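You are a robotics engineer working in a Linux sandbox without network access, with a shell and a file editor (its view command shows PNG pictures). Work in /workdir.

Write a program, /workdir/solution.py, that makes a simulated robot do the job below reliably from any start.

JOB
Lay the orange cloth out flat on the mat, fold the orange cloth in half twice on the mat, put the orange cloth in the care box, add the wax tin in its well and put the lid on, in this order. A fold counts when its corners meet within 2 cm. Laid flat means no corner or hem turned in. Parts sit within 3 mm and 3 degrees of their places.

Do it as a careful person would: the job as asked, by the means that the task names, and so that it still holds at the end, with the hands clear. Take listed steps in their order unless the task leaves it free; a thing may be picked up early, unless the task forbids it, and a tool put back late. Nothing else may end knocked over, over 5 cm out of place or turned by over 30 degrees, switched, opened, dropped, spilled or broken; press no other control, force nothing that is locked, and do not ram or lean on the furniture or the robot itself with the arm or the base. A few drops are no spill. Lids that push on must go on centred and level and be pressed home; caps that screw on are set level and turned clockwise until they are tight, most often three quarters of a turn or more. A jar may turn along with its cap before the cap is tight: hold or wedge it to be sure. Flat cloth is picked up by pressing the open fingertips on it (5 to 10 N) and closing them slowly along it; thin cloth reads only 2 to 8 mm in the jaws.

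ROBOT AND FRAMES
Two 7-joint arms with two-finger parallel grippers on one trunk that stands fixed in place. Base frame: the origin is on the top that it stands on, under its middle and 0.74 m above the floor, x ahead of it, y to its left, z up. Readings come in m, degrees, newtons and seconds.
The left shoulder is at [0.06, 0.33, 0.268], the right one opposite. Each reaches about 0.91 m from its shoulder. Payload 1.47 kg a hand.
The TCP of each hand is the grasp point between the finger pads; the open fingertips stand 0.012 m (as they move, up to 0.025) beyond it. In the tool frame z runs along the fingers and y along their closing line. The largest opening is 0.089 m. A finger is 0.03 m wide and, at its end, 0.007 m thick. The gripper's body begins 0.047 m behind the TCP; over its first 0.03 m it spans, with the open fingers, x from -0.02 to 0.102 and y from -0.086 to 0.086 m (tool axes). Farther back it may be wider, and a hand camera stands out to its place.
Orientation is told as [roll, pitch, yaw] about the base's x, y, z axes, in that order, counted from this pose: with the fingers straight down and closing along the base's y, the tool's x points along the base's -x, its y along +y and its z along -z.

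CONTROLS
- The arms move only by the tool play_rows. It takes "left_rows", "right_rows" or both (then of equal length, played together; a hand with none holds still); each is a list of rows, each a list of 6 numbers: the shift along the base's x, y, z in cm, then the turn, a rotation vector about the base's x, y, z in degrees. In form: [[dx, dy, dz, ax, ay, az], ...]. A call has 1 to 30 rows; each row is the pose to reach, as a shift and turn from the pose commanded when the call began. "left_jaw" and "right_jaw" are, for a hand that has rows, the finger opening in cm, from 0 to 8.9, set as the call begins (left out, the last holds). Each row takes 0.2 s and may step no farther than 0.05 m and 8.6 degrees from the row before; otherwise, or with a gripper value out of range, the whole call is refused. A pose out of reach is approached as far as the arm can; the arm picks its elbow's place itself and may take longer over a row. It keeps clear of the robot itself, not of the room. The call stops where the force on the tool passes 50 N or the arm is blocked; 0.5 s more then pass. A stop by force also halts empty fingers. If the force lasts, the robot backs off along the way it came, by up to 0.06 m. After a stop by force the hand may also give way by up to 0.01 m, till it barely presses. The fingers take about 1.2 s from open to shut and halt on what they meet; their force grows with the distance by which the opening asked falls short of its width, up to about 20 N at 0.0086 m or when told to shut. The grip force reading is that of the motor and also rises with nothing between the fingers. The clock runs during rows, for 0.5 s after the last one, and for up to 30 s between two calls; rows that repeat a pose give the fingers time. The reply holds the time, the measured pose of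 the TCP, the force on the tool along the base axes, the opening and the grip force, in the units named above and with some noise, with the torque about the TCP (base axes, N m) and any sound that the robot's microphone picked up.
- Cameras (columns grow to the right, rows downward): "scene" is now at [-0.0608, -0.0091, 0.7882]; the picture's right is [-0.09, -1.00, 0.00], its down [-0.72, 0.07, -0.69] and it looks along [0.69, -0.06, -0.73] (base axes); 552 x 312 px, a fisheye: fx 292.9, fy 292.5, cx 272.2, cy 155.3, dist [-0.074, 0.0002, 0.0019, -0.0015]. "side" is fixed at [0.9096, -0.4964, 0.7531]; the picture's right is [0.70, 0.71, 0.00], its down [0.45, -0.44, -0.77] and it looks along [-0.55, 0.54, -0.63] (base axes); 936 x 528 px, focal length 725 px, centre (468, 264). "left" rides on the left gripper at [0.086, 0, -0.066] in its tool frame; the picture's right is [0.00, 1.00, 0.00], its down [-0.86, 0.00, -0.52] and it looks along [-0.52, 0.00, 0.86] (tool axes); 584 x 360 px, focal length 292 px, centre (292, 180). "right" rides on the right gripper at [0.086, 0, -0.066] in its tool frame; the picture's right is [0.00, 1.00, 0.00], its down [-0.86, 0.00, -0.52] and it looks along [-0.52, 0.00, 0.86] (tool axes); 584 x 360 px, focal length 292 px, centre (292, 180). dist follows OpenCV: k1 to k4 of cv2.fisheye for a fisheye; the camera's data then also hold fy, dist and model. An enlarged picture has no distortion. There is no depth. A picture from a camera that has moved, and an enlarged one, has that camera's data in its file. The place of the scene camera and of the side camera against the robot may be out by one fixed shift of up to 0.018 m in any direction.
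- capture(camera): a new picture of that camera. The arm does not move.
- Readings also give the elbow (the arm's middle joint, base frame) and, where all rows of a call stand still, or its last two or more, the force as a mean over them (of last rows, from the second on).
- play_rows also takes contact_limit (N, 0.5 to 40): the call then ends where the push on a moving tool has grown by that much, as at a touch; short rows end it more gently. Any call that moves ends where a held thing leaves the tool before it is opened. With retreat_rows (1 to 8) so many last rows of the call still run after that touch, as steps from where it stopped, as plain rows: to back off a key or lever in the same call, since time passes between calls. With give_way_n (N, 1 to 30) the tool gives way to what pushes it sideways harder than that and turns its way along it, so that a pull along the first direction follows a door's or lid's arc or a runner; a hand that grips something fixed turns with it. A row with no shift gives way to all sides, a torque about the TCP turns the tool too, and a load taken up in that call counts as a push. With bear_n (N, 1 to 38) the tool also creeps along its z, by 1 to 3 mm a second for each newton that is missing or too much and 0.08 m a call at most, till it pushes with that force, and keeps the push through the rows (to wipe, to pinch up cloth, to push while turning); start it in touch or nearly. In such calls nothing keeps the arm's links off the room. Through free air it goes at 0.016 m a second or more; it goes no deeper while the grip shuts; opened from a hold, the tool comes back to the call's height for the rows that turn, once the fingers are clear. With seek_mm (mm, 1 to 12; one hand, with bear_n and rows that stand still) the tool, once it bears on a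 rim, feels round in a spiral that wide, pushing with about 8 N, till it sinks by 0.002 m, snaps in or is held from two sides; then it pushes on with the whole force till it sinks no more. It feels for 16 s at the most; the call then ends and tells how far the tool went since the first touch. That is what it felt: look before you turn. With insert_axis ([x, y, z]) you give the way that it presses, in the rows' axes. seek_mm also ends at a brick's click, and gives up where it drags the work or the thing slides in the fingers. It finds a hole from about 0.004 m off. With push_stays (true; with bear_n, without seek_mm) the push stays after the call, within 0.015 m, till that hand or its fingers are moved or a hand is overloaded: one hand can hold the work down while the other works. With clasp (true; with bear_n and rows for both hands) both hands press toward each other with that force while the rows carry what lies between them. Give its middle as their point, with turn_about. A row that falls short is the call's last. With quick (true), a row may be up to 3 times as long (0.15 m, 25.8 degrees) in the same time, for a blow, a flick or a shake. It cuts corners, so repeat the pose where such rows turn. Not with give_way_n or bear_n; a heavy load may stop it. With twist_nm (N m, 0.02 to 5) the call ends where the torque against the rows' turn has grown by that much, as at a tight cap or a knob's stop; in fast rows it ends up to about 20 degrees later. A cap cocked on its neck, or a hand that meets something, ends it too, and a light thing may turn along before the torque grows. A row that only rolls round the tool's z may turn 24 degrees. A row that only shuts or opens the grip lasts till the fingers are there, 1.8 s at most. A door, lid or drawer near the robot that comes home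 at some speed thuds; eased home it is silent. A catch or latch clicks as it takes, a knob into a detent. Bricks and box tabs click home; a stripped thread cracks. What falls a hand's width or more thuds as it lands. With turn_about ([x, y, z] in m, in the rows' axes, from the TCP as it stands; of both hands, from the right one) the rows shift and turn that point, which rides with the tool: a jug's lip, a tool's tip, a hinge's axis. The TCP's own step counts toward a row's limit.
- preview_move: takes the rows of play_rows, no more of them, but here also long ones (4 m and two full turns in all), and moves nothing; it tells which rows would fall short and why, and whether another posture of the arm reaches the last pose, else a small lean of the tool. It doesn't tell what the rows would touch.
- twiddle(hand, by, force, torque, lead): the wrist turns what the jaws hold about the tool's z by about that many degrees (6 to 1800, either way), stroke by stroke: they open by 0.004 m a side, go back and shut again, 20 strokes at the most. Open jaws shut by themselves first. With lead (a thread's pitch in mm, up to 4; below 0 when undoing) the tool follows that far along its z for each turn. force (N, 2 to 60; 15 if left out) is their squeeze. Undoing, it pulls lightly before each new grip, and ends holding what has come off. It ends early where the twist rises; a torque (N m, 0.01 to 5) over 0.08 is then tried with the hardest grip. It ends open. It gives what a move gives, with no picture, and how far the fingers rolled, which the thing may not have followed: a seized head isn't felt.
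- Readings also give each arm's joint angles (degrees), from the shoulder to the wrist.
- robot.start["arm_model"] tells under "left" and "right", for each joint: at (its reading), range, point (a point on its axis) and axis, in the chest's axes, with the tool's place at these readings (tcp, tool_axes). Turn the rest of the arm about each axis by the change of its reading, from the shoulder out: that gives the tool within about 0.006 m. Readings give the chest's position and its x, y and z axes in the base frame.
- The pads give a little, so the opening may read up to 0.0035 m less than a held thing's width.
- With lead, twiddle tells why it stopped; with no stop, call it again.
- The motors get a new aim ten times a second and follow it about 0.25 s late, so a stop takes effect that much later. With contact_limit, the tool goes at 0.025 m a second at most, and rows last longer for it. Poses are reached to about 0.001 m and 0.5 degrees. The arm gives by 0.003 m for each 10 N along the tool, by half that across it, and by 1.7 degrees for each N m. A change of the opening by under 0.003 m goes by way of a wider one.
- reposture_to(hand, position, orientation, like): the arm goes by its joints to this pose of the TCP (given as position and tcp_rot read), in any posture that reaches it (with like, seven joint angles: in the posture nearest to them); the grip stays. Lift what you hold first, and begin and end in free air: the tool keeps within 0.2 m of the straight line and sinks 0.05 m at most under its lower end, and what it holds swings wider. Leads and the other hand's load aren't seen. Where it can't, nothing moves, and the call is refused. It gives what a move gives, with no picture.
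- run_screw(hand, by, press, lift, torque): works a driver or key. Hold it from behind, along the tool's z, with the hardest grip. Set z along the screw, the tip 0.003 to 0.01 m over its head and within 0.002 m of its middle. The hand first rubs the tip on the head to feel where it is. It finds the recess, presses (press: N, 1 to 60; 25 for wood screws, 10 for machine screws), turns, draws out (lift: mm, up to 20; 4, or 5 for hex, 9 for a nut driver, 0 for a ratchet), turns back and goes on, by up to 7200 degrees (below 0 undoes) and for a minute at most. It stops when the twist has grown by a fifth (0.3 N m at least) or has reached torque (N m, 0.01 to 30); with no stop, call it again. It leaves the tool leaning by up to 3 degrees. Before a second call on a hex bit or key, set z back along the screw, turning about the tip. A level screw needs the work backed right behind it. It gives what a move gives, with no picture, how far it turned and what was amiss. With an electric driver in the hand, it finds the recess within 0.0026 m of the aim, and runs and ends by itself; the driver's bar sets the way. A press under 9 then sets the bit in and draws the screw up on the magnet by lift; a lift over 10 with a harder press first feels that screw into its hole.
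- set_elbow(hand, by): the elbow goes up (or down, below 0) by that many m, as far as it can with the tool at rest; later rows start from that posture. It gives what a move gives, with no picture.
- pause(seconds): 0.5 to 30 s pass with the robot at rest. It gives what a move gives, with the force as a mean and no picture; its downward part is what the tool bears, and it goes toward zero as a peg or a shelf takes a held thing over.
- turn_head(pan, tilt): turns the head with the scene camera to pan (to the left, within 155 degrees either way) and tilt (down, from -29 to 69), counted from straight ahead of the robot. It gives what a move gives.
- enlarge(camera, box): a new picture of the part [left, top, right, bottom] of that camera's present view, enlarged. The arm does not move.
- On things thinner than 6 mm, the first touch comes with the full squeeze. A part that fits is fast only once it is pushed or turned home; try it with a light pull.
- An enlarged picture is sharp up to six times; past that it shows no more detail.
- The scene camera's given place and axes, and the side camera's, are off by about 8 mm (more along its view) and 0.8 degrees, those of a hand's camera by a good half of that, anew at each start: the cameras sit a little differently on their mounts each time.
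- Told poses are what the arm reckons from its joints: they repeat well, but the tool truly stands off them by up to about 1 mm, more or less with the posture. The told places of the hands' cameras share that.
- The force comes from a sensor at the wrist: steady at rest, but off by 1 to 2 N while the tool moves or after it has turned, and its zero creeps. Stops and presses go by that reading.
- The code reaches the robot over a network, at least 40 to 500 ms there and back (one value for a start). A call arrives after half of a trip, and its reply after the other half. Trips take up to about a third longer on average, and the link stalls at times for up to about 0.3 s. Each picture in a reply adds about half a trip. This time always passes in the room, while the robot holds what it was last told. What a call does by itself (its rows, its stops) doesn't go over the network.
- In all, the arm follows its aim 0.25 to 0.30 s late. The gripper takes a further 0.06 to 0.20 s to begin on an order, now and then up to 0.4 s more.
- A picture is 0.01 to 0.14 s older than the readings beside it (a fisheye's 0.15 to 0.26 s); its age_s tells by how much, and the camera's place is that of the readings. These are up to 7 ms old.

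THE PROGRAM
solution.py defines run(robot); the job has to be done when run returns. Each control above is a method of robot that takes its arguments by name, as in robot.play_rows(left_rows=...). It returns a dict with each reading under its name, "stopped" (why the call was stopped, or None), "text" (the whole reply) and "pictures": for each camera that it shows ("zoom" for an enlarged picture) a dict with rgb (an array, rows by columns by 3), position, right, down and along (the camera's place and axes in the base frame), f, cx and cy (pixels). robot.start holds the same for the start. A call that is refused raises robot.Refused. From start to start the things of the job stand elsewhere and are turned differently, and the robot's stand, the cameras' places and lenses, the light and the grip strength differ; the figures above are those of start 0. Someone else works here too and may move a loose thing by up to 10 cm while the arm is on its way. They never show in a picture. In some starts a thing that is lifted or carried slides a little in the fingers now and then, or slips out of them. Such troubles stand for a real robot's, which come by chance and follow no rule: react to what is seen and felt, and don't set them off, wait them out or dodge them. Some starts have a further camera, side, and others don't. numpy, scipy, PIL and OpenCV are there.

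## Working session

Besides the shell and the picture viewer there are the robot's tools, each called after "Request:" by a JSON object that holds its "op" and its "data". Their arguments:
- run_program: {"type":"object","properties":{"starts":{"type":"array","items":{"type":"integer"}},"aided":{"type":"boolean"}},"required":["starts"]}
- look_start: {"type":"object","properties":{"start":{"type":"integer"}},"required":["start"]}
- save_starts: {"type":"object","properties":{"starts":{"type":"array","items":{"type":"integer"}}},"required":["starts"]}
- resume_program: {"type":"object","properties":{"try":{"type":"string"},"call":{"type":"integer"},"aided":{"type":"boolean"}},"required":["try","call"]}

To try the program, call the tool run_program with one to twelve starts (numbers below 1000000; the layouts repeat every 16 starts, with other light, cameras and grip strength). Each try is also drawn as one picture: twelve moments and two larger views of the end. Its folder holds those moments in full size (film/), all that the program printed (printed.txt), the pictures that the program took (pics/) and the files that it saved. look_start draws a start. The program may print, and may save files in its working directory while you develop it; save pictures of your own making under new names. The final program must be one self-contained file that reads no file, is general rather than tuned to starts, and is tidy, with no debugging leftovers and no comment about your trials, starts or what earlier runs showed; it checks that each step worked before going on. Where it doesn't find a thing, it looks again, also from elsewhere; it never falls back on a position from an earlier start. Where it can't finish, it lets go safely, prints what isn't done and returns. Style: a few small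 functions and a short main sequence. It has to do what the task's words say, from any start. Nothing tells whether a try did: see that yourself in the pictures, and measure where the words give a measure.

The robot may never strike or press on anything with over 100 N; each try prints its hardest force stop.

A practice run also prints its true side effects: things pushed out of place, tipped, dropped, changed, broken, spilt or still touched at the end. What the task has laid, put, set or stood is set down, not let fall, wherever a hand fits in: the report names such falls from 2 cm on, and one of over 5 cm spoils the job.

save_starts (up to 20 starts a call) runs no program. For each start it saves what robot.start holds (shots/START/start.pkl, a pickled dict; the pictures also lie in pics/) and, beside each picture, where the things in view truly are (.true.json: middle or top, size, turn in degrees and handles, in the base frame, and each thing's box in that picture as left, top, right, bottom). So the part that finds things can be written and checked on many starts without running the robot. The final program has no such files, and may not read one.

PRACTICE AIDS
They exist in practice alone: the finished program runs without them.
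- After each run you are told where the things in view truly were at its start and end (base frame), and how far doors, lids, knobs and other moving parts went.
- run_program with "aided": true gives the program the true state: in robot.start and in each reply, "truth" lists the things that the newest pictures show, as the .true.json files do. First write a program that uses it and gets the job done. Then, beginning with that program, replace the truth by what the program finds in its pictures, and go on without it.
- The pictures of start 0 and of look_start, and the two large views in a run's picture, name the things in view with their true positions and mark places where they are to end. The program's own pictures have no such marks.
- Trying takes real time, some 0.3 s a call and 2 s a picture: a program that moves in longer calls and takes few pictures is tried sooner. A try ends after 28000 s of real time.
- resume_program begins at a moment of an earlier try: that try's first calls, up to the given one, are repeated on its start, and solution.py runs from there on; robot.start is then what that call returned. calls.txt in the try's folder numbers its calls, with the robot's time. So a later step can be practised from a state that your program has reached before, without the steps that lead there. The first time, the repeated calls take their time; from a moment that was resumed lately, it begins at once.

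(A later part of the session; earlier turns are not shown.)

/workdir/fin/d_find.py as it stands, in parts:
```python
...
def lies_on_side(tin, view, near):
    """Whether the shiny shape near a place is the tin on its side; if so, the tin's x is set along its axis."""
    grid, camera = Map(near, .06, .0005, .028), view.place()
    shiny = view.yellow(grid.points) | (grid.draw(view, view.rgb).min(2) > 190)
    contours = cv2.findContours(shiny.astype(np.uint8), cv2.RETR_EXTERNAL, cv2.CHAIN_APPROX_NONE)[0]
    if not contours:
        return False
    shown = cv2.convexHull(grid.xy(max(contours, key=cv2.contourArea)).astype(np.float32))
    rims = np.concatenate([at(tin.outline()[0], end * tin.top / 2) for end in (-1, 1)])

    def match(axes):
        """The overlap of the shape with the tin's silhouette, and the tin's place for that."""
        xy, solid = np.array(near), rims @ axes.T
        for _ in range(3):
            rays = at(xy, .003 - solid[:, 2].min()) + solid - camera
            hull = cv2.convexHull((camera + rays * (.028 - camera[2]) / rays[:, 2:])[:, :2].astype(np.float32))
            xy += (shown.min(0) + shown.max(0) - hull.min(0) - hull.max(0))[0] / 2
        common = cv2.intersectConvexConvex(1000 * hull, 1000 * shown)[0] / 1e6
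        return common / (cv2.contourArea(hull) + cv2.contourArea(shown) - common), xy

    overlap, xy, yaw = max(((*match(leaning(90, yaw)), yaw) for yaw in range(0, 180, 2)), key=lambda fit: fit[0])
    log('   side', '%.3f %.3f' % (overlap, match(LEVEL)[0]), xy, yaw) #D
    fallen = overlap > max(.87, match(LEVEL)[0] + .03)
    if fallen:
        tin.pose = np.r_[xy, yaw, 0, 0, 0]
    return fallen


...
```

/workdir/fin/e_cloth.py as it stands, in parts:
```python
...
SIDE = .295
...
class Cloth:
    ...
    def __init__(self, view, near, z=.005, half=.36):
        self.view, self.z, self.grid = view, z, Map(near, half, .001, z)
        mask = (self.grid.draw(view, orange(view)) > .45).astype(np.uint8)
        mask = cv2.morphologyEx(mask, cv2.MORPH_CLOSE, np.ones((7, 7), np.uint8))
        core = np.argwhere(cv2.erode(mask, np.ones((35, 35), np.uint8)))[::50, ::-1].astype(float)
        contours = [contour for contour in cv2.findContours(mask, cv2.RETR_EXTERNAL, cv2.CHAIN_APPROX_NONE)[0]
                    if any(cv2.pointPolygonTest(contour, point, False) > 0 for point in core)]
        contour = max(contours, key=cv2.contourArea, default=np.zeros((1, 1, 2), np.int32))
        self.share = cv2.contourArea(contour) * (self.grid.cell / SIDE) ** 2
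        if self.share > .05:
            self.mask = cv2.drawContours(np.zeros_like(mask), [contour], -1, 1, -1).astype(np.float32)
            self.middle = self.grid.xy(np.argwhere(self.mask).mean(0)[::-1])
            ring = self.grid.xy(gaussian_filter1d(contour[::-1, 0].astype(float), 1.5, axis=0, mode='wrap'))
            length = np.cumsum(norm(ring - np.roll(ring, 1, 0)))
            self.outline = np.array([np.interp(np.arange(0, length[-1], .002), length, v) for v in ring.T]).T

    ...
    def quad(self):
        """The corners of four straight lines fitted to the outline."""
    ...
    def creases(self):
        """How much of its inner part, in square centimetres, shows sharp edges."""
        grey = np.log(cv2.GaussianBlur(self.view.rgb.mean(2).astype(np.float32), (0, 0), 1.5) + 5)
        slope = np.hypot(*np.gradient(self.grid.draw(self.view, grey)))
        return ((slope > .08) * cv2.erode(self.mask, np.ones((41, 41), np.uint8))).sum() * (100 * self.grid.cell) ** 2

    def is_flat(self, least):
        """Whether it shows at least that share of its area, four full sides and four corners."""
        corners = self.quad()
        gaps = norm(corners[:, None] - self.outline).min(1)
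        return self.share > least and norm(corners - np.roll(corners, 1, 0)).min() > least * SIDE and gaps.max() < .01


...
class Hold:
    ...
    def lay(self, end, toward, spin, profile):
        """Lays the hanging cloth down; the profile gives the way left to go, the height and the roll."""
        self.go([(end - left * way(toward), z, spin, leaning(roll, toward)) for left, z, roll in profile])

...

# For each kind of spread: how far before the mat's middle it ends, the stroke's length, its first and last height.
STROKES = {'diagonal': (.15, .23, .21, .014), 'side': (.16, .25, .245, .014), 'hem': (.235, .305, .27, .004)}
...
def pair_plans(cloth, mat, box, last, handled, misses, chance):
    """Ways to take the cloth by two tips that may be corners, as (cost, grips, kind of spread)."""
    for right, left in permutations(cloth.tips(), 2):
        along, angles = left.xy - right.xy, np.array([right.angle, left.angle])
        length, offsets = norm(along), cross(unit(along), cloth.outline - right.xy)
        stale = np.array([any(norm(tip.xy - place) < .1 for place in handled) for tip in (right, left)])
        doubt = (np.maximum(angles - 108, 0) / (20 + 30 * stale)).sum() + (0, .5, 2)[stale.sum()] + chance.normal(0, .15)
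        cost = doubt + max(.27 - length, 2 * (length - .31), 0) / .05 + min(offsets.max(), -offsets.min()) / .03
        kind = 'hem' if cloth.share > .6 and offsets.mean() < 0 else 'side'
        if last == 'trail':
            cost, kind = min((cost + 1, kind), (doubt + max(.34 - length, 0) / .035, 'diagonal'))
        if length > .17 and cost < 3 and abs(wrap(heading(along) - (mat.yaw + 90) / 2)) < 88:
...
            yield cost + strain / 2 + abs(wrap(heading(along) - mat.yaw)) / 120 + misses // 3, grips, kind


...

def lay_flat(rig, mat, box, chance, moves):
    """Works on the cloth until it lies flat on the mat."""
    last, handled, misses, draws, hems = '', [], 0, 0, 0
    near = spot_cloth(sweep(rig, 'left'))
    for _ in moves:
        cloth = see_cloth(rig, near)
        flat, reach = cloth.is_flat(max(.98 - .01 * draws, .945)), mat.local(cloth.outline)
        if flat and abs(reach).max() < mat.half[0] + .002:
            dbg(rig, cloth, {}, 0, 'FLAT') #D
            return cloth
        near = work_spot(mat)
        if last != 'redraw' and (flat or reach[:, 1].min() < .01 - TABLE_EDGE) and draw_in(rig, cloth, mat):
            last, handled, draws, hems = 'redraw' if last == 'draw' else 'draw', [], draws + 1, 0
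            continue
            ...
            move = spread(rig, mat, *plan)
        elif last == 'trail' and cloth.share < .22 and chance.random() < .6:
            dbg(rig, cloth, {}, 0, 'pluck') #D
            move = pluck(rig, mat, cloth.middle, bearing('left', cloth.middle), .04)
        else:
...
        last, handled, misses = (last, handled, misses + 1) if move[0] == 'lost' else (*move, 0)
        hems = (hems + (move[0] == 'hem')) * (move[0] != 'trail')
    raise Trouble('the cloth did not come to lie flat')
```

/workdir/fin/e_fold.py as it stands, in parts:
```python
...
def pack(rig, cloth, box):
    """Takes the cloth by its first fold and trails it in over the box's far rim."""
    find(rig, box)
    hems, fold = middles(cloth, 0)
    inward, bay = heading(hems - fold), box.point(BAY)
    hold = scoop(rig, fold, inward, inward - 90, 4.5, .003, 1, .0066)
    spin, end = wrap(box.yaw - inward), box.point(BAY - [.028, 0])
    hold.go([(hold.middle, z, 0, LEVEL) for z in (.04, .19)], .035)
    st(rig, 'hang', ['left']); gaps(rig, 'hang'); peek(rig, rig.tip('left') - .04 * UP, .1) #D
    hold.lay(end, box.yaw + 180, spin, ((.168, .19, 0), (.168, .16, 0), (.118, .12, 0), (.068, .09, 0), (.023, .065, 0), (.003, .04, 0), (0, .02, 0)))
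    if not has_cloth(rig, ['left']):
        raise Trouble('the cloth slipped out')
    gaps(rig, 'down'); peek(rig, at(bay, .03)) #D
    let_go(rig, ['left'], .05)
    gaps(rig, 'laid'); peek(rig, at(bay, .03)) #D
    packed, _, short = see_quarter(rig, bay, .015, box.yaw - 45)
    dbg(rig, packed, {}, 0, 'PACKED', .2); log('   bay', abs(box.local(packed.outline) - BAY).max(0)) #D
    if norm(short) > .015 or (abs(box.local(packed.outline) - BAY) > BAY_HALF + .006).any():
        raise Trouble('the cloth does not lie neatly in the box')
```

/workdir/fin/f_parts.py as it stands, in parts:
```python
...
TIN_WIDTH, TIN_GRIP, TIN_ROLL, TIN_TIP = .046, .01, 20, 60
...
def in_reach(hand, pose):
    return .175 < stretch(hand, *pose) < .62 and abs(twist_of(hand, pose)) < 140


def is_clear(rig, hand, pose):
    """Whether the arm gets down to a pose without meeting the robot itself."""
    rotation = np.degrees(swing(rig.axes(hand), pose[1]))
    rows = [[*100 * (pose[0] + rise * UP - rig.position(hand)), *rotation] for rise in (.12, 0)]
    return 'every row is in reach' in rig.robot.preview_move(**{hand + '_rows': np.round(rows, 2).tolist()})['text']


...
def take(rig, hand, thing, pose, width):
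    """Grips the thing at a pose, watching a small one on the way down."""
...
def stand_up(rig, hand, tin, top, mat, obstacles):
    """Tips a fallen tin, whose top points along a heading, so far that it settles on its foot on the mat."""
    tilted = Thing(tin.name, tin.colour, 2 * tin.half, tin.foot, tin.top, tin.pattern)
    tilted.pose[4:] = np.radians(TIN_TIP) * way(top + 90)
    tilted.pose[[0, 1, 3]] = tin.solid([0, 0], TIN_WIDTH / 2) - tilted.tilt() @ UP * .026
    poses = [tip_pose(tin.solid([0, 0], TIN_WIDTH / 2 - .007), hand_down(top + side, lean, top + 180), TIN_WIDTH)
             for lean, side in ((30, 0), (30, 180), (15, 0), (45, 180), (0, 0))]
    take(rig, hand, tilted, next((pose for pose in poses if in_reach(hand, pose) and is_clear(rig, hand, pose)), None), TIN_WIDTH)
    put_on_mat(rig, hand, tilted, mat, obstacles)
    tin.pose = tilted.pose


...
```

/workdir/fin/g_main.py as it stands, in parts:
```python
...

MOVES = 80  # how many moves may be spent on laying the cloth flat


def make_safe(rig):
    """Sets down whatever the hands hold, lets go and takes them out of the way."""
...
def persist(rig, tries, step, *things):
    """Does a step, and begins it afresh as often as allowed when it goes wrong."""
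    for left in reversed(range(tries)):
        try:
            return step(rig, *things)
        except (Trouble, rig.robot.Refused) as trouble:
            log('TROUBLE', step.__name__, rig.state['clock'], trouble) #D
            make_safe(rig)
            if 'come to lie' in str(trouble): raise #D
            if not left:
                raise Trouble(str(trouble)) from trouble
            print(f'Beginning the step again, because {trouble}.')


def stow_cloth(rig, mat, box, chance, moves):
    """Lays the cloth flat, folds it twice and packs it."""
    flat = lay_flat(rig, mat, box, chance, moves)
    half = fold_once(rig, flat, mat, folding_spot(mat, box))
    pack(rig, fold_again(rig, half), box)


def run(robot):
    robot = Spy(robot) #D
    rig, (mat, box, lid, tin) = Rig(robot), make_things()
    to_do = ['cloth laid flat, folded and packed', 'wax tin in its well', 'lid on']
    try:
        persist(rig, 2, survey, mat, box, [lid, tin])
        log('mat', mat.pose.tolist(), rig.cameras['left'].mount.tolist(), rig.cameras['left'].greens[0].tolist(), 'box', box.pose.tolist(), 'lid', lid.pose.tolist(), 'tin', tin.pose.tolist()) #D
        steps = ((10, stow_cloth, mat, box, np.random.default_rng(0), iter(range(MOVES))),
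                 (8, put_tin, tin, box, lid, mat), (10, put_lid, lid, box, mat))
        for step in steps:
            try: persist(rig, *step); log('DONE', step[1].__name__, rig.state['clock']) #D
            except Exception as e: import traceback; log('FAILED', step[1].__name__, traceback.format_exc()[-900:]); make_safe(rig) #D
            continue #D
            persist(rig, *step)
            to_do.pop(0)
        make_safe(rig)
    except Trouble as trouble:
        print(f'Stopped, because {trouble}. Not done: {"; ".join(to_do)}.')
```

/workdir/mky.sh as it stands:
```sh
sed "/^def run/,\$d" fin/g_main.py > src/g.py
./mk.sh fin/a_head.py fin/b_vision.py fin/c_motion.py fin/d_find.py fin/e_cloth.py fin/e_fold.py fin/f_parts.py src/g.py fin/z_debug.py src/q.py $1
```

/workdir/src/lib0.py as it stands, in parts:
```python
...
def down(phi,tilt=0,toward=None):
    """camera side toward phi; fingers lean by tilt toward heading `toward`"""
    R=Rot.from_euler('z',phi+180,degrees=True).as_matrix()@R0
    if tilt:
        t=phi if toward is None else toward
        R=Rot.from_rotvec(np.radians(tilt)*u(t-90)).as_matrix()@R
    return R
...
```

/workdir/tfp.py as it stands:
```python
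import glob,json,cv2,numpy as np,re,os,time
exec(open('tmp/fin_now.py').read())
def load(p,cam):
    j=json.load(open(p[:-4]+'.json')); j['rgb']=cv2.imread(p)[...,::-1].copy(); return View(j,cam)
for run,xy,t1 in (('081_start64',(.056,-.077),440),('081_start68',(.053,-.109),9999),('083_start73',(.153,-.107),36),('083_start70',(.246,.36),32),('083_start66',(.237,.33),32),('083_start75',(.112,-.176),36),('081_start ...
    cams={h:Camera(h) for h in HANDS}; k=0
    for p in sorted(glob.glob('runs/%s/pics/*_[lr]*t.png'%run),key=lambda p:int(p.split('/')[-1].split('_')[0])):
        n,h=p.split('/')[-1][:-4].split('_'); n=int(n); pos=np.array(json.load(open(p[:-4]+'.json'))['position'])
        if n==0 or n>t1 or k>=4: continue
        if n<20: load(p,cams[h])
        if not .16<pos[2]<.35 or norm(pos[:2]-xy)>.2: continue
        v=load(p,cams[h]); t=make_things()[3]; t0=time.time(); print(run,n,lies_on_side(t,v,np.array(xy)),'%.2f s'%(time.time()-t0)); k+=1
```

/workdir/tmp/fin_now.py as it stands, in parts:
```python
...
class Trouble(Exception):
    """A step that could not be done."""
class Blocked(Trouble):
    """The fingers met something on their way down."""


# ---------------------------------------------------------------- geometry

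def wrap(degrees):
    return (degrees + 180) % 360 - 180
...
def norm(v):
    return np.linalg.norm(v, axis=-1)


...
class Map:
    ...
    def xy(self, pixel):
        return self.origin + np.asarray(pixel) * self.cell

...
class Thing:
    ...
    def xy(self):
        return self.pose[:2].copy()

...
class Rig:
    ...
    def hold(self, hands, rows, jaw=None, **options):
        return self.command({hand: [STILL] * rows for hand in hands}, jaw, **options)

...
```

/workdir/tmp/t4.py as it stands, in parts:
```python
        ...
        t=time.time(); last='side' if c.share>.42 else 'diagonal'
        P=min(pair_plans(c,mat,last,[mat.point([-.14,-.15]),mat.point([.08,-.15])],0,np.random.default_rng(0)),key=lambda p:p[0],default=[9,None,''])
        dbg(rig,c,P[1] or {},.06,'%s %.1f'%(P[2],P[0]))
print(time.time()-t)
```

```bash
cd /workdir && python3 - <<'E'
def sub(p,*pairs):
    s=open(p).read()
    for a,b in pairs:
        assert a in s,(p,a)
        s=s.replace(a,b)
    open(p,'w').write(s)
sub('fin/e_cloth.py',
 ("/ 120 + misses // 3, grips, kind","/ 120 + .7 * misses, grips, kind"),
 ('''        """Whether it shows at least that share of its area, four full sides and four corners."""
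        corners = self.quad()
        gaps = norm(corners[:, None] - self.outline).min(1)
        return self.share > least and norm(corners - np.roll(corners, 1, 0)).min() > least * SIDE and gaps.max() < .01
''','''        """Whether it shows at least that share of its area, four full sides, four corners and no pleat."""
        corners = self.quad()
        sides, gaps = norm(corners - np.roll(corners, 1, 0)), norm(corners[:, None] - self.outline).min(1)
        return self.share > least and sides.min() > least * SIDE and gaps.max() < .01 and self.creases() < 1
'''),
 ("def lay_flat(rig, mat, box, chance, moves):","def lay_flat(rig, mat, box, chance):"),
 ("    for _ in moves:\n","    while rig.state['clock'] < FLATTENING_TIME:\n"),
 ("raise Trouble('the cloth did not come to lie flat')","raise TimeUp('the cloth did not come to lie flat')"),
 ("# For each kind of spread:","FLATTENING_TIME = 2700  # seconds from the start after which the cloth is given up\n# For each kind of spread:"))
sub('fin/a_head.py',('''    """The fingers met something on their way down."""
''','''    """The fingers met something on their way down."""


class TimeUp(Trouble):
    """A step has taken too long to be tried any further."""
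'''))
sub('fin/d_find.py',("""    if not contours:
        return False
    shown = cv2.convexHull(grid.xy(max(contours, key=cv2.contourArea)).astype(np.float32))
""","""    contour = max(contours, key=cv2.contourArea, default=np.zeros((1, 1, 2), np.int32))
    shown = cv2.convexHull(grid.xy(contour).astype(np.float32))
    if cv2.contourArea(shown) < tin.top ** 2:
        return False
"""))
sub('fin/g_main.py',("MOVES = 80  # how many moves may be spent on laying the cloth flat\n\n\n",""),
 ("if not left:","if not left or isinstance(trouble, TimeUp):"),
 ("def stow_cloth(rig, mat, box, chance, moves):","def stow_cloth(rig, mat, box, chance):"),("lay_flat(rig, mat, box, chance, moves)","lay_flat(rig, mat, box, chance)"),
 ("np.random.default_rng(0), iter(range(MOVES))),\n                 (8,","np.random.default_rng(0)),\n                 (8,"))
sub('fin/f_parts.py',("""    take(rig, hand, tilted, next((pose for pose in poses if in_reach(hand, pose) and is_clear(rig, hand, pose)), None), TIN_WIDTH)
""","""    pose = next((pose for pose in poses if in_reach(hand, pose) and is_clear(rig, hand, pose)), None)
    take(rig, hand, tilted, pose, TIN_WIDTH)
"""))
sub('fin/e_fold.py',("""    hold.lay(end, box.yaw + 180, spin, ((.168, .19, 0), (.168, .16, 0), (.118, .12, 0), (.068, .09, 0), (.023, .065, 0), (.003, .04, 0), (0, .02, 0)))
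""","""    profile = (.168, .19, 0), (.168, .16, 0), (.118, .12, 0), (.068, .09, 0), (.023, .065, 0), (.003, .04, 0), (0, .02, 0)
    hold.lay(end, box.yaw + 180, spin, profile)
"""))
E
./mkf.sh; awk 'length>130' solution.py; cp solution.py tmp/fin_now.py; python3 tside.py | cut -c1-150 | grep -c "True True"; python3 tfp.py | grep -c False; python3 tpl.py | grep -A2 "^70 26"; diff tmp/final_081.py solution.py | grep '^>' | cut -c1-150 | sed -n '60,130p'; cp solution.py tmp/final_085.py; rm -rf fin_085; cp -r fin fin_085
```

```text
unused ['run']
1484 solution.py
1
03:21:53
        Hold(rig, [hand], upright=True).lay(end, toward, 0, ((.44, .32, 0), (.32, .23, 0), (.18, .14, 0), (.07, .065, 0), (0, .012, 0)))
19
14
70 263 [(array([0.653, 0.143]), 56), (array([0.584, 0.082]), 143), (array([0.53 , 0.049]), 108), (array([ 0.425, -0.163]), 65)]
    [(np.float64(inf), 'side', None), (np.float64(inf), 'side', None)]
    pinch {'right': (array([0.564, 0.031]), -41)}
>         touch_down(rig, grips, opening, 9)
>     except Blocked:
>         return False
> FLATTENING_TIME = 2700  # seconds from the start after which the cloth is given up
> def meets_box(box, xy, axes):
>     """Whether the fingers or the gripper's body would come down on the box when pinching at a place."""
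>     fingers = product((-.015, .015), (-.04, 0, .04), (0, -.03, -.06))
>     body = product((-.02, .04, .102), (-.086, 0, .086), (-.068,))
>     points = at(xy, CLOTH_TOP + .015 * abs(axes[2, 0])) + np.array([*fingers, *body]) @ axes.T
>     return ((points[:, 2] < box.top + .005) & (box.distance(points) < .008)).any()
> 
> 
> def grip_choices(cloth, mat, box, hand, tip, line, misses, spin=0):
>         xy = pinch_place(cloth, tip, facing, .01 * (misses % 3))
>         if (axes is not None and max(abs(twist), abs(later)) < 145
>                 and mat.local(xy)[1] > .03 - TABLE_EDGE and not meets_box(box, xy, axes)):
> def pair_grips(cloth, mat, box, right, left, misses):
>     choices = [grip_choices(cloth, mat, box, hand, tip, heading(along), misses, wrap(mat.yaw - heading(along)))
> def trail(rig, cloth, mat, box, handled, misses, chance):
>         return tip.angle / 40 - norm(tip.xy - np.mean(handled or [cloth.middle], 0)) / .05 + chance.normal(0, .3 + misses // 2)
>         choices = grip_choices(cloth, mat, box, hand, tip, tip.inward, misses)
>     return pluck(rig, mat, cloth.middle, bearing('left', cloth.middle), .06)
> def pair_plans(cloth, mat, box, last, handled, misses, chance):
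>             strain, grips = pair_grips(cloth, mat, box, right, left, misses)
>             yield cost + strain / 2 + abs(wrap(heading(along) - mat.yaw)) / 120 + .7 * misses, grips, kind
>     axes = pitched('left', xy, facing)
>     if axes is None:
>         raise Trouble('the cloth is out of reach')
>     if pinch(rig, {'left': (xy, axes)}, opening):
> def lay_flat(rig, mat, box, chance):
>     while rig.state['clock'] < FLATTENING_TIME:
>         near = work_spot(mat)
>         plans = pair_plans(cloth, mat, box, last, handled, misses, chance)
>         cost, *plan = min(plans, key=lambda plan: plan[0], default=[np.inf])
>             move = trail(rig, cloth, mat, box, handled, misses, chance)
>     raise TimeUp('the cloth did not come to lie flat')
>     cloth = Cloth(rig.zoom(view, at(near, z), .13), near, z, .15)
>     if not .2 < cloth.share < .3 or cloth.creases() > .3:
>     profile = (.168, .19, 0), (.168, .16, 0), (.118, .12, 0), (.068, .09, 0), (.023, .065, 0), (.003, .04, 0), (0, .02, 0)
>     hold.lay(end, box.yaw + 180, spin, profile)
>     if norm(short) > .015 or (abs(box.local(packed.outline) - BAY) > BAY_HALF + .006).any():
> TIN_WIDTH, TIN_GRIP, TIN_ROLL, TIN_TIP = .046, .01, 20, 60
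>     """Whether the tin fills the place where its top should be; where the camera post may hide it, no table must show."""
>     top = tin.solid(.75 * tin.outline()[0][None], tin.top)
>     if norm(tin.xy) < POST_ROOM + .04:
>         return sample(view.like('table'), view.project(top)).mean() < .25
>     return view.yellow(top).mean() > .6
>         if not sight(thing, rig.view(hand)) or thing.fallen or norm(thing.xy - seen) > .015:
>     level, width = (rig.position(hand) - thing.solid([0, 0], 0)) @ thing.tilt()[:, 2] + .017, rig.opening(hand)
> def top_end(rig, tin, view):
>     """The heading toward the top of a fallen tin, told by the seam of its cap."""
>     view = rig.zoom(view, tin.solid([0, 0], TIN_WIDTH), .04)
>     along, across = np.meshgrid(np.linspace(-.01, .01, 101), np.linspace(-.012, .012, 49))
>     ridge = tin.solid(np.dstack([along, across]), TIN_WIDTH / 2 + np.sqrt(TIN_WIDTH ** 2 / 4 - across ** 2))
>     grey = np.log(sample(view.rgb.mean(2).astype(np.float32), view.project(ridge)) + 5).mean(0)
>     seam = gaussian_filter1d(grey, 1) - gaussian_filter1d(grey, 5)
>     return tin.yaw + 180 * (along[0, seam.argmin()] < 0)
> 
> 
> def stand_up(rig, hand, tin, top, mat, obstacles):
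>     """Tips a fallen tin, whose top points along a heading, so far that it settles on its foot on the mat."""
>     tilted = Thing(tin.name, tin.colour, 2 * tin.half, tin.foot, tin.top, tin.pattern)
>     tilted.pose[4:] = np.radians(TIN_TIP) * way(top + 90)
>     tilted.pose[[0, 1, 3]] = tin.solid([0, 0], TIN_WIDTH / 2) - tilted.tilt() @ UP * .026
>     poses = [tip_pose(tin.solid([0, 0], TIN_WIDTH / 2 - .007), hand_down(top + side, lean, top + 180), TIN_WIDTH)
>              for lean, side in ((30, 0), (30, 180), (15, 0), (45, 180), (0, 0))]
>     pose = next((pose for pose in poses if in_reach(hand, pose) and is_clear(rig, hand, pose)), None)
>     take(rig, hand, tilted, pose, TIN_WIDTH)
>     put_on_mat(rig, hand, tilted, mat, obstacles)
>     tin.pose = tilted.pose
> 
```

```bash
cd /workdir && cmp solution.py tmp/final_085.py && echo same && python -m py_compile solution.py && grep -n "FLATTENING_TIME" solution.py
```

```text
same
872:FLATTENING_TIME = 2700  # seconds from the start after which the cloth is given up
1039:    while rig.state['clock'] < FLATTENING_TIME:
```

Request:
{"op": "run_program", "data": {"starts": [76,77,78,79,80,81,82,83,84,85]}}

```text
start 76: the program ran to its end; ended at 726 s after 320 calls; force stops 1, the hardest at 50 N; side effects: none; picture: runs/085_start76/film.png
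truly, at the start (base frame, m): orange cloth middle [0.386, -0.185, 0.018], its own corners [[0.383, -0.314, 0.006], [0.408, -0.206, 0.001], [0.292, -0.121, 0.001], [0.496, -0.148, 0.001]], 31% lying open; mat top [0.29, 0.13, 0.003], turned 90.0 degrees; care box top [0.359, 0.455, 0.005], turned 90.0 degrees; wax tin middle [0.119, -0.134, 0.016], turned 64.0 degrees; box lid middle [-0.007, 0.561, 0.02], turned 158.0 degrees; care box middle [0.329, 0.455, 0.028], turned 90.0 degrees; oil flask middle [0.233, 0.424, 0.018], turned 90.0 degrees
truly, at the end (base frame, m): orange cloth middle [0.353, 0.463, 0.009], its own corners [[0.415, 0.543, 0.007], [0.418, 0.539, 0.008], [0.416, 0.538, 0.011], [0.405, 0.54, 0.01]], 27% lying open; mat top [0.29, 0.13, 0.003], turned 90.0 degrees; care box top [0.359, 0.455, 0.005], turned 90.0 degrees; wax tin middle [0.235, 0.52, 0.021], turned 102.0 degrees; box lid middle [0.33, 0.456, 0.07], turned 90.0 degrees; care box middle [0.329, 0.455, 0.028], turned 90.0 degrees; oil flask middle [0.233, 0.421, 0.018], turned 90.0 degrees

start 77: the program ran to its end; ended at 884 s after 392 calls; force stops 5, the hardest at 50 N; side effects: none; picture: runs/085_start77/film.png
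truly, at the start (base frame, m): orange cloth middle [0.349, -0.117, 0.021], its own corners [[0.431, -0.186, 0.001], [0.383, -0.111, 0.002], [0.252, -0.11, 0.001], [0.328, -0.058, 0.045]], 20% lying open; mat top [0.29, 0.18, 0.003], turned 90.0 degrees; care box top [0.359, 0.505, 0.005], turned 90.0 degrees; wax tin middle [0.055, -0.079, 0.016], turned 78.0 degrees; box lid middle [-0.011, 0.614, 0.02], turned 64.0 degrees; care box middle [0.329, 0.505, 0.028], turned 90.0 degrees; oil flask middle [0.233, 0.474, 0.018], turned 90.0 degrees
truly, at the end (base frame, m): orange cloth middle [0.357, 0.498, 0.01], its own corners [[0.427, 0.573, 0.007], [0.419, 0.563, 0.024], [0.432, 0.561, 0.011], [0.428, 0.562, 0.007]], 27% lying open; mat top [0.29, 0.18, 0.003], turned 90.0 degrees; care box top [0.359, 0.505, 0.005], turned 90.0 degrees; wax tin middle [0.233, 0.573, 0.021], turned 99.0 degrees; box lid middle [0.329, 0.505, 0.07], turned 90.0 degrees; care box middle [0.329, 0.505, 0.028], turned 90.0 degrees; oil flask middle [0.233, 0.472, 0.018], turned 90.0 degrees

start 78: the program ran to its end; ended at 1364 s after 653 calls; force stops 0; side effects: none; picture: runs/085_start78/film.png
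truly, at the start (base frame, m): orange cloth middle [0.228, -0.239, 0.025], its own corners [[0.222, -0.348, 0.001], [0.234, -0.231, 0.001], [0.178, -0.154, 0.001], [0.219, -0.282, 0.091]], 20% lying open; mat top [0.403, 0.064, 0.003], turned 45.0 degrees; care box top [0.681, 0.245, 0.005], turned 45.0 degrees; wax tin middle [0.135, -0.011, 0.016], turned -37.0 degrees; box lid middle [0.485, 0.55, 0.02], turned -80.0 degrees; oil flask middle [0.57, 0.312, 0.018], turned 45.0 degrees; care box middle [0.66, 0.266, 0.028], turned 45.0 degrees
truly, at the end (base frame, m): orange cloth middle [0.679, 0.238, 0.009], its own corners [[0.777, 0.251, 0.006], [0.774, 0.244, 0.012], [0.781, 0.238, 0.011], [0.778, 0.242, 0.006]], 27% lying open; mat top [0.403, 0.064, 0.003], turned 45.0 degrees; care box top [0.679, 0.242, 0.005], turned 48.0 degrees; wax tin middle [0.632, 0.378, 0.021], turned -56.0 degrees; box lid middle [0.656, 0.262, 0.07], turned 48.0 degrees; oil flask middle [0.563, 0.302, 0.018], turned 47.0 degrees
Beginning the step again, because not every layer of the cloth was caught.
Beginning the step again, because the wax tin was not caught.
Beginning the step again, because the lid did not stay in the hand.

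start 79: the program ran to its end; ended at 557 s after 284 calls; force stops 2, the hardest at 50 N; side effects: none; picture: runs/085_start79/film.png
truly, at the start (base frame, m): orange cloth middle [0.378, -0.145, 0.019], its own corners [[0.41, -0.254, 0.001], [0.39, -0.157, 0.001], [0.279, -0.104, 0.001], [0.47, -0.097, 0.001]], 27% lying open; mat top [0.29, 0.18, 0.003], turned 90.0 degrees; care box top [0.359, 0.505, 0.005], turned 90.0 degrees; wax tin middle [0.102, -0.081, 0.016], turned -62.0 degrees; box lid middle [-0.004, 0.521, 0.02], turned -87.0 degrees; care box middle [0.329, 0.505, 0.028], turned 90.0 degrees; oil flask middle [0.233, 0.474, 0.018], turned 90.0 degrees
truly, at the end (base frame, m): orange cloth middle [0.356, 0.515, 0.009], its own corners [[0.416, 0.595, 0.006], [0.41, 0.593, 0.011], [0.417, 0.592, 0.01], [0.418, 0.594, 0.009]], 26% lying open; mat top [0.29, 0.18, 0.003], turned 90.0 degrees; care box top [0.359, 0.505, 0.005], turned 90.0 degrees; wax tin middle [0.232, 0.572, 0.021], turned -63.0 degrees; box lid middle [0.33, 0.506, 0.07], turned 90.0 degrees; care box middle [0.329, 0.505, 0.028], turned 90.0 degrees; oil flask middle [0.233, 0.471, 0.018], turned 90.0 degrees
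Beginning the step again, because the wax tin did not stay in the hand.
Beginning the step again, because the lid did not stay in the hand.

start 80: the program ran to its end; ended at 1987 s after 901 calls; force stops 1, the hardest at 50 N; side effects: none; picture: runs/085_start80/film.png
truly, at the start (base frame, m): orange cloth middle [0.223, -0.203, 0.02], its own corners [[0.155, -0.285, 0.001], [0.232, -0.215, 0.001], [0.22, -0.117, 0.001], [0.168, -0.154, 0.034]], 22% lying open; mat top [0.403, 0.064, 0.003], turned 45.0 degrees; care box top [0.681, 0.245, 0.005], turned 45.0 degrees; wax tin middle [0.056, -0.077, 0.016], turned 25.0 degrees; box lid middle [0.394, 0.484, 0.02], turned -58.0 degrees; oil flask middle [0.57, 0.312, 0.018], turned 45.0 degrees; care box middle [0.66, 0.266, 0.028], turned 45.0 degrees
truly, at the end (base frame, m): orange cloth middle [0.695, 0.251, 0.01], its own corners [[0.793, 0.257, 0.009], [0.792, 0.251, 0.012], [0.793, 0.247, 0.014], [0.79, 0.26, 0.012]], 26% lying open; mat top [0.403, 0.064, 0.003], turned 45.0 degrees; care box top [0.682, 0.245, 0.005], turned 45.0 degrees; wax tin middle [0.64, 0.381, 0.021], turned -17.0 degrees; box lid middle [0.661, 0.266, 0.07], turned 45.0 degrees; oil flask middle [0.568, 0.31, 0.018], turned 45.0 degrees
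Beginning the step again, because the cloth does not lie neatly in the box.
Beginning the step again, because not every layer of the cloth was caught.
Beginning the step again, because not every layer of the cloth was caught.
Beginning the step again, because the lid does not sit on the box.

start 81: the program ran to its end; ended at 637 s after 315 calls; force stops 0; side effects: none; picture: runs/085_start81/film.png
truly, at the start (base frame, m): orange cloth middle [0.193, -0.182, 0.018], its own corners [[0.171, -0.296, 0.004], [0.229, -0.208, 0.002], [0.15, -0.085, 0.001], [0.113, -0.187, 0.023]], 25% lying open; mat top [0.403, 0.064, 0.003], turned 45.0 degrees; care box top [0.681, 0.245, 0.005], turned 45.0 degrees; wax tin middle [0.107, -0.023, 0.016], turned 157.0 degrees; box lid middle [0.485, 0.556, 0.02], turned -18.0 degrees; oil flask middle [0.57, 0.312, 0.018], turned 45.0 degrees; care box middle [0.66, 0.266, 0.028], turned 45.0 degrees
truly, at the end (base frame, m): orange cloth middle [0.682, 0.249, 0.01], its own corners [[0.779, 0.26, 0.009], [0.779, 0.261, 0.007], [0.78, 0.267, 0.006], [0.766, 0.271, 0.024]], 26% lying open; mat top [0.403, 0.064, 0.003], turned 45.0 degrees; care box top [0.68, 0.244, 0.005], turned 46.0 degrees; wax tin middle [0.636, 0.378, 0.021], turned 121.0 degrees; box lid middle [0.659, 0.264, 0.07], turned 46.0 degrees; oil flask middle [0.566, 0.308, 0.018], turned 46.0 degrees
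Beginning the step again, because the wax tin did not stay in the hand.

start 82: the program ran to its end; ended at 471 s after 225 calls; force stops 0; side effects: none; picture: runs/085_start82/film.png
truly, at the start (base frame, m): orange cloth middle [0.18, -0.14, 0.021], its own corners [[0.123, -0.242, 0.001], [0.181, -0.156, 0.001], [0.136, -0.042, 0.001], [0.274, -0.172, 0.001]], 27% lying open; mat top [0.403, 0.064, 0.003], turned 45.0 degrees; care box top [0.681, 0.245, 0.005], turned 45.0 degrees; wax tin middle [0.237, 0.33, 0.016], turned 64.0 degrees; box lid middle [0.488, 0.581, 0.02], turned 144.0 degrees; oil flask middle [0.57, 0.312, 0.018], turned 45.0 degrees; care box middle [0.66, 0.266, 0.028], turned 45.0 degrees
truly, at the end (base frame, m): orange cloth middle [0.693, 0.252, 0.009], its own corners [[0.79, 0.255, 0.006], [0.786, 0.258, 0.011], [0.792, 0.25, 0.011], [0.79, 0.251, 0.007]], 27% lying open; mat top [0.403, 0.064, 0.003], turned 45.0 degrees; care box top [0.681, 0.245, 0.005], turned 45.0 degrees; wax tin middle [0.639, 0.382, 0.021], turned 19.0 degrees; box lid middle [0.662, 0.266, 0.07], turned 45.0 degrees; oil flask middle [0.57, 0.312, 0.018], turned 45.0 degrees

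start 83: the program ran to its end; ended at 579 s after 280 calls; force stops 0; side effects: none; picture: runs/085_start83/film.png
truly, at the start (base frame, m): orange cloth middle [0.226, -0.206, 0.02], its own corners [[0.228, -0.321, 0.001], [0.264, -0.239, 0.001], [0.175, -0.099, 0.001], [0.162, -0.204, 0.034]], 23% lying open; mat top [0.403, 0.064, 0.003], turned 45.0 degrees; care box top [0.681, 0.245, 0.005], turned 45.0 degrees; wax tin middle [0.102, -0.055, 0.016], turned -109.0 degrees; box lid middle [0.399, 0.476, 0.02], turned 73.0 degrees; oil flask middle [0.57, 0.312, 0.018], turned 45.0 degrees; care box middle [0.66, 0.266, 0.028], turned 45.0 degrees
truly, at the end (base frame, m): orange cloth middle [0.694, 0.245, 0.01], its own corners [[0.793, 0.236, 0.008], [0.792, 0.243, 0.009], [0.787, 0.245, 0.013], [0.79, 0.255, 0.006]], 26% lying open; mat top [0.403, 0.064, 0.003], turned 45.0 degrees; care box top [0.681, 0.244, 0.005], turned 45.0 degrees; wax tin middle [0.639, 0.379, 0.021], turned -145.0 degrees; box lid middle [0.66, 0.264, 0.07], turned 45.0 degrees; oil flask middle [0.568, 0.309, 0.018], turned 45.0 degrees

start 84: the program ran to its end; ended at 1008 s after 466 calls; force stops 0; side effects: none; picture: runs/085_start84/film.png
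truly, at the start (base frame, m): orange cloth middle [0.379, -0.179, 0.02], its own corners [[0.411, -0.291, 0.001], [0.414, -0.195, 0.004], [0.278, -0.149, 0.001], [0.458, -0.134, 0.001]], 28% lying open; mat top [0.29, 0.18, 0.003], turned 90.0 degrees; care box top [0.359, 0.505, 0.005], turned 90.0 degrees; wax tin middle [0.108, -0.1, 0.016], turned 55.0 degrees; box lid middle [-0.012, 0.545, 0.02], turned 16.0 degrees; care box middle [0.329, 0.505, 0.028], turned 90.0 degrees; oil flask middle [0.233, 0.474, 0.018], turned 90.0 degrees
truly, at the end (base frame, m): orange cloth middle [0.367, 0.498, 0.01], its own corners [[0.437, 0.561, 0.011], [0.434, 0.569, 0.006], [0.445, 0.56, 0.007], [0.44, 0.561, 0.009]], 26% lying open; mat top [0.29, 0.18, 0.003], turned 90.0 degrees; care box top [0.365, 0.501, 0.005], turned 89.0 degrees; wax tin middle [0.239, 0.57, 0.021], turned 74.0 degrees; box lid middle [0.334, 0.503, 0.07], turned 89.0 degrees; care box middle [0.335, 0.502, 0.028], turned 89.0 degrees; oil flask middle [0.238, 0.473, 0.018], turned 89.0 degrees
Beginning the step again, because a fold did not come out neatly.

start 85: the program ran to its end; ended at 1843 s after 750 calls; force stops 0; side effects: none; picture: runs/085_start85/film.png
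truly, at the start (base frame, m): orange cloth middle [0.236, -0.235, 0.024], its own corners [[0.205, -0.338, 0.001], [0.241, -0.246, 0.006], [0.192, -0.133, 0.001], [0.259, -0.289, 0.027]], 19% lying open; mat top [0.403, 0.064, 0.003], turned 45.0 degrees; care box top [0.681, 0.245, 0.005], turned 45.0 degrees; wax tin middle [0.091, -0.183, 0.016], turned 107.0 degrees; box lid middle [0.493, 0.57, 0.02], turned -161.0 degrees; oil flask middle [0.57, 0.312, 0.018], turned 45.0 degrees; care box middle [0.66, 0.266, 0.028], turned 45.0 degrees
truly, at the end (base frame, m): orange cloth middle [0.681, 0.237, 0.01], its own corners [[0.782, 0.225, 0.01], [0.779, 0.242, 0.006], [0.773, 0.231, 0.015], [0.775, 0.236, 0.014]], 26% lying open; mat top [0.403, 0.064, 0.003], turned 45.0 degrees; care box top [0.679, 0.243, 0.005], turned 46.0 degrees; wax tin middle [0.635, 0.376, 0.021], turned 35.0 degrees; box lid middle [0.659, 0.263, 0.07], turned 46.0 degrees; oil flask middle [0.565, 0.306, 0.018], turned 46.0 degrees
Beginning the step again, because the cloth does not lie neatly in the box.
Beginning the step again, because not every layer of the cloth was caught.
Beginning the step again, because the wax tin was not caught.
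```

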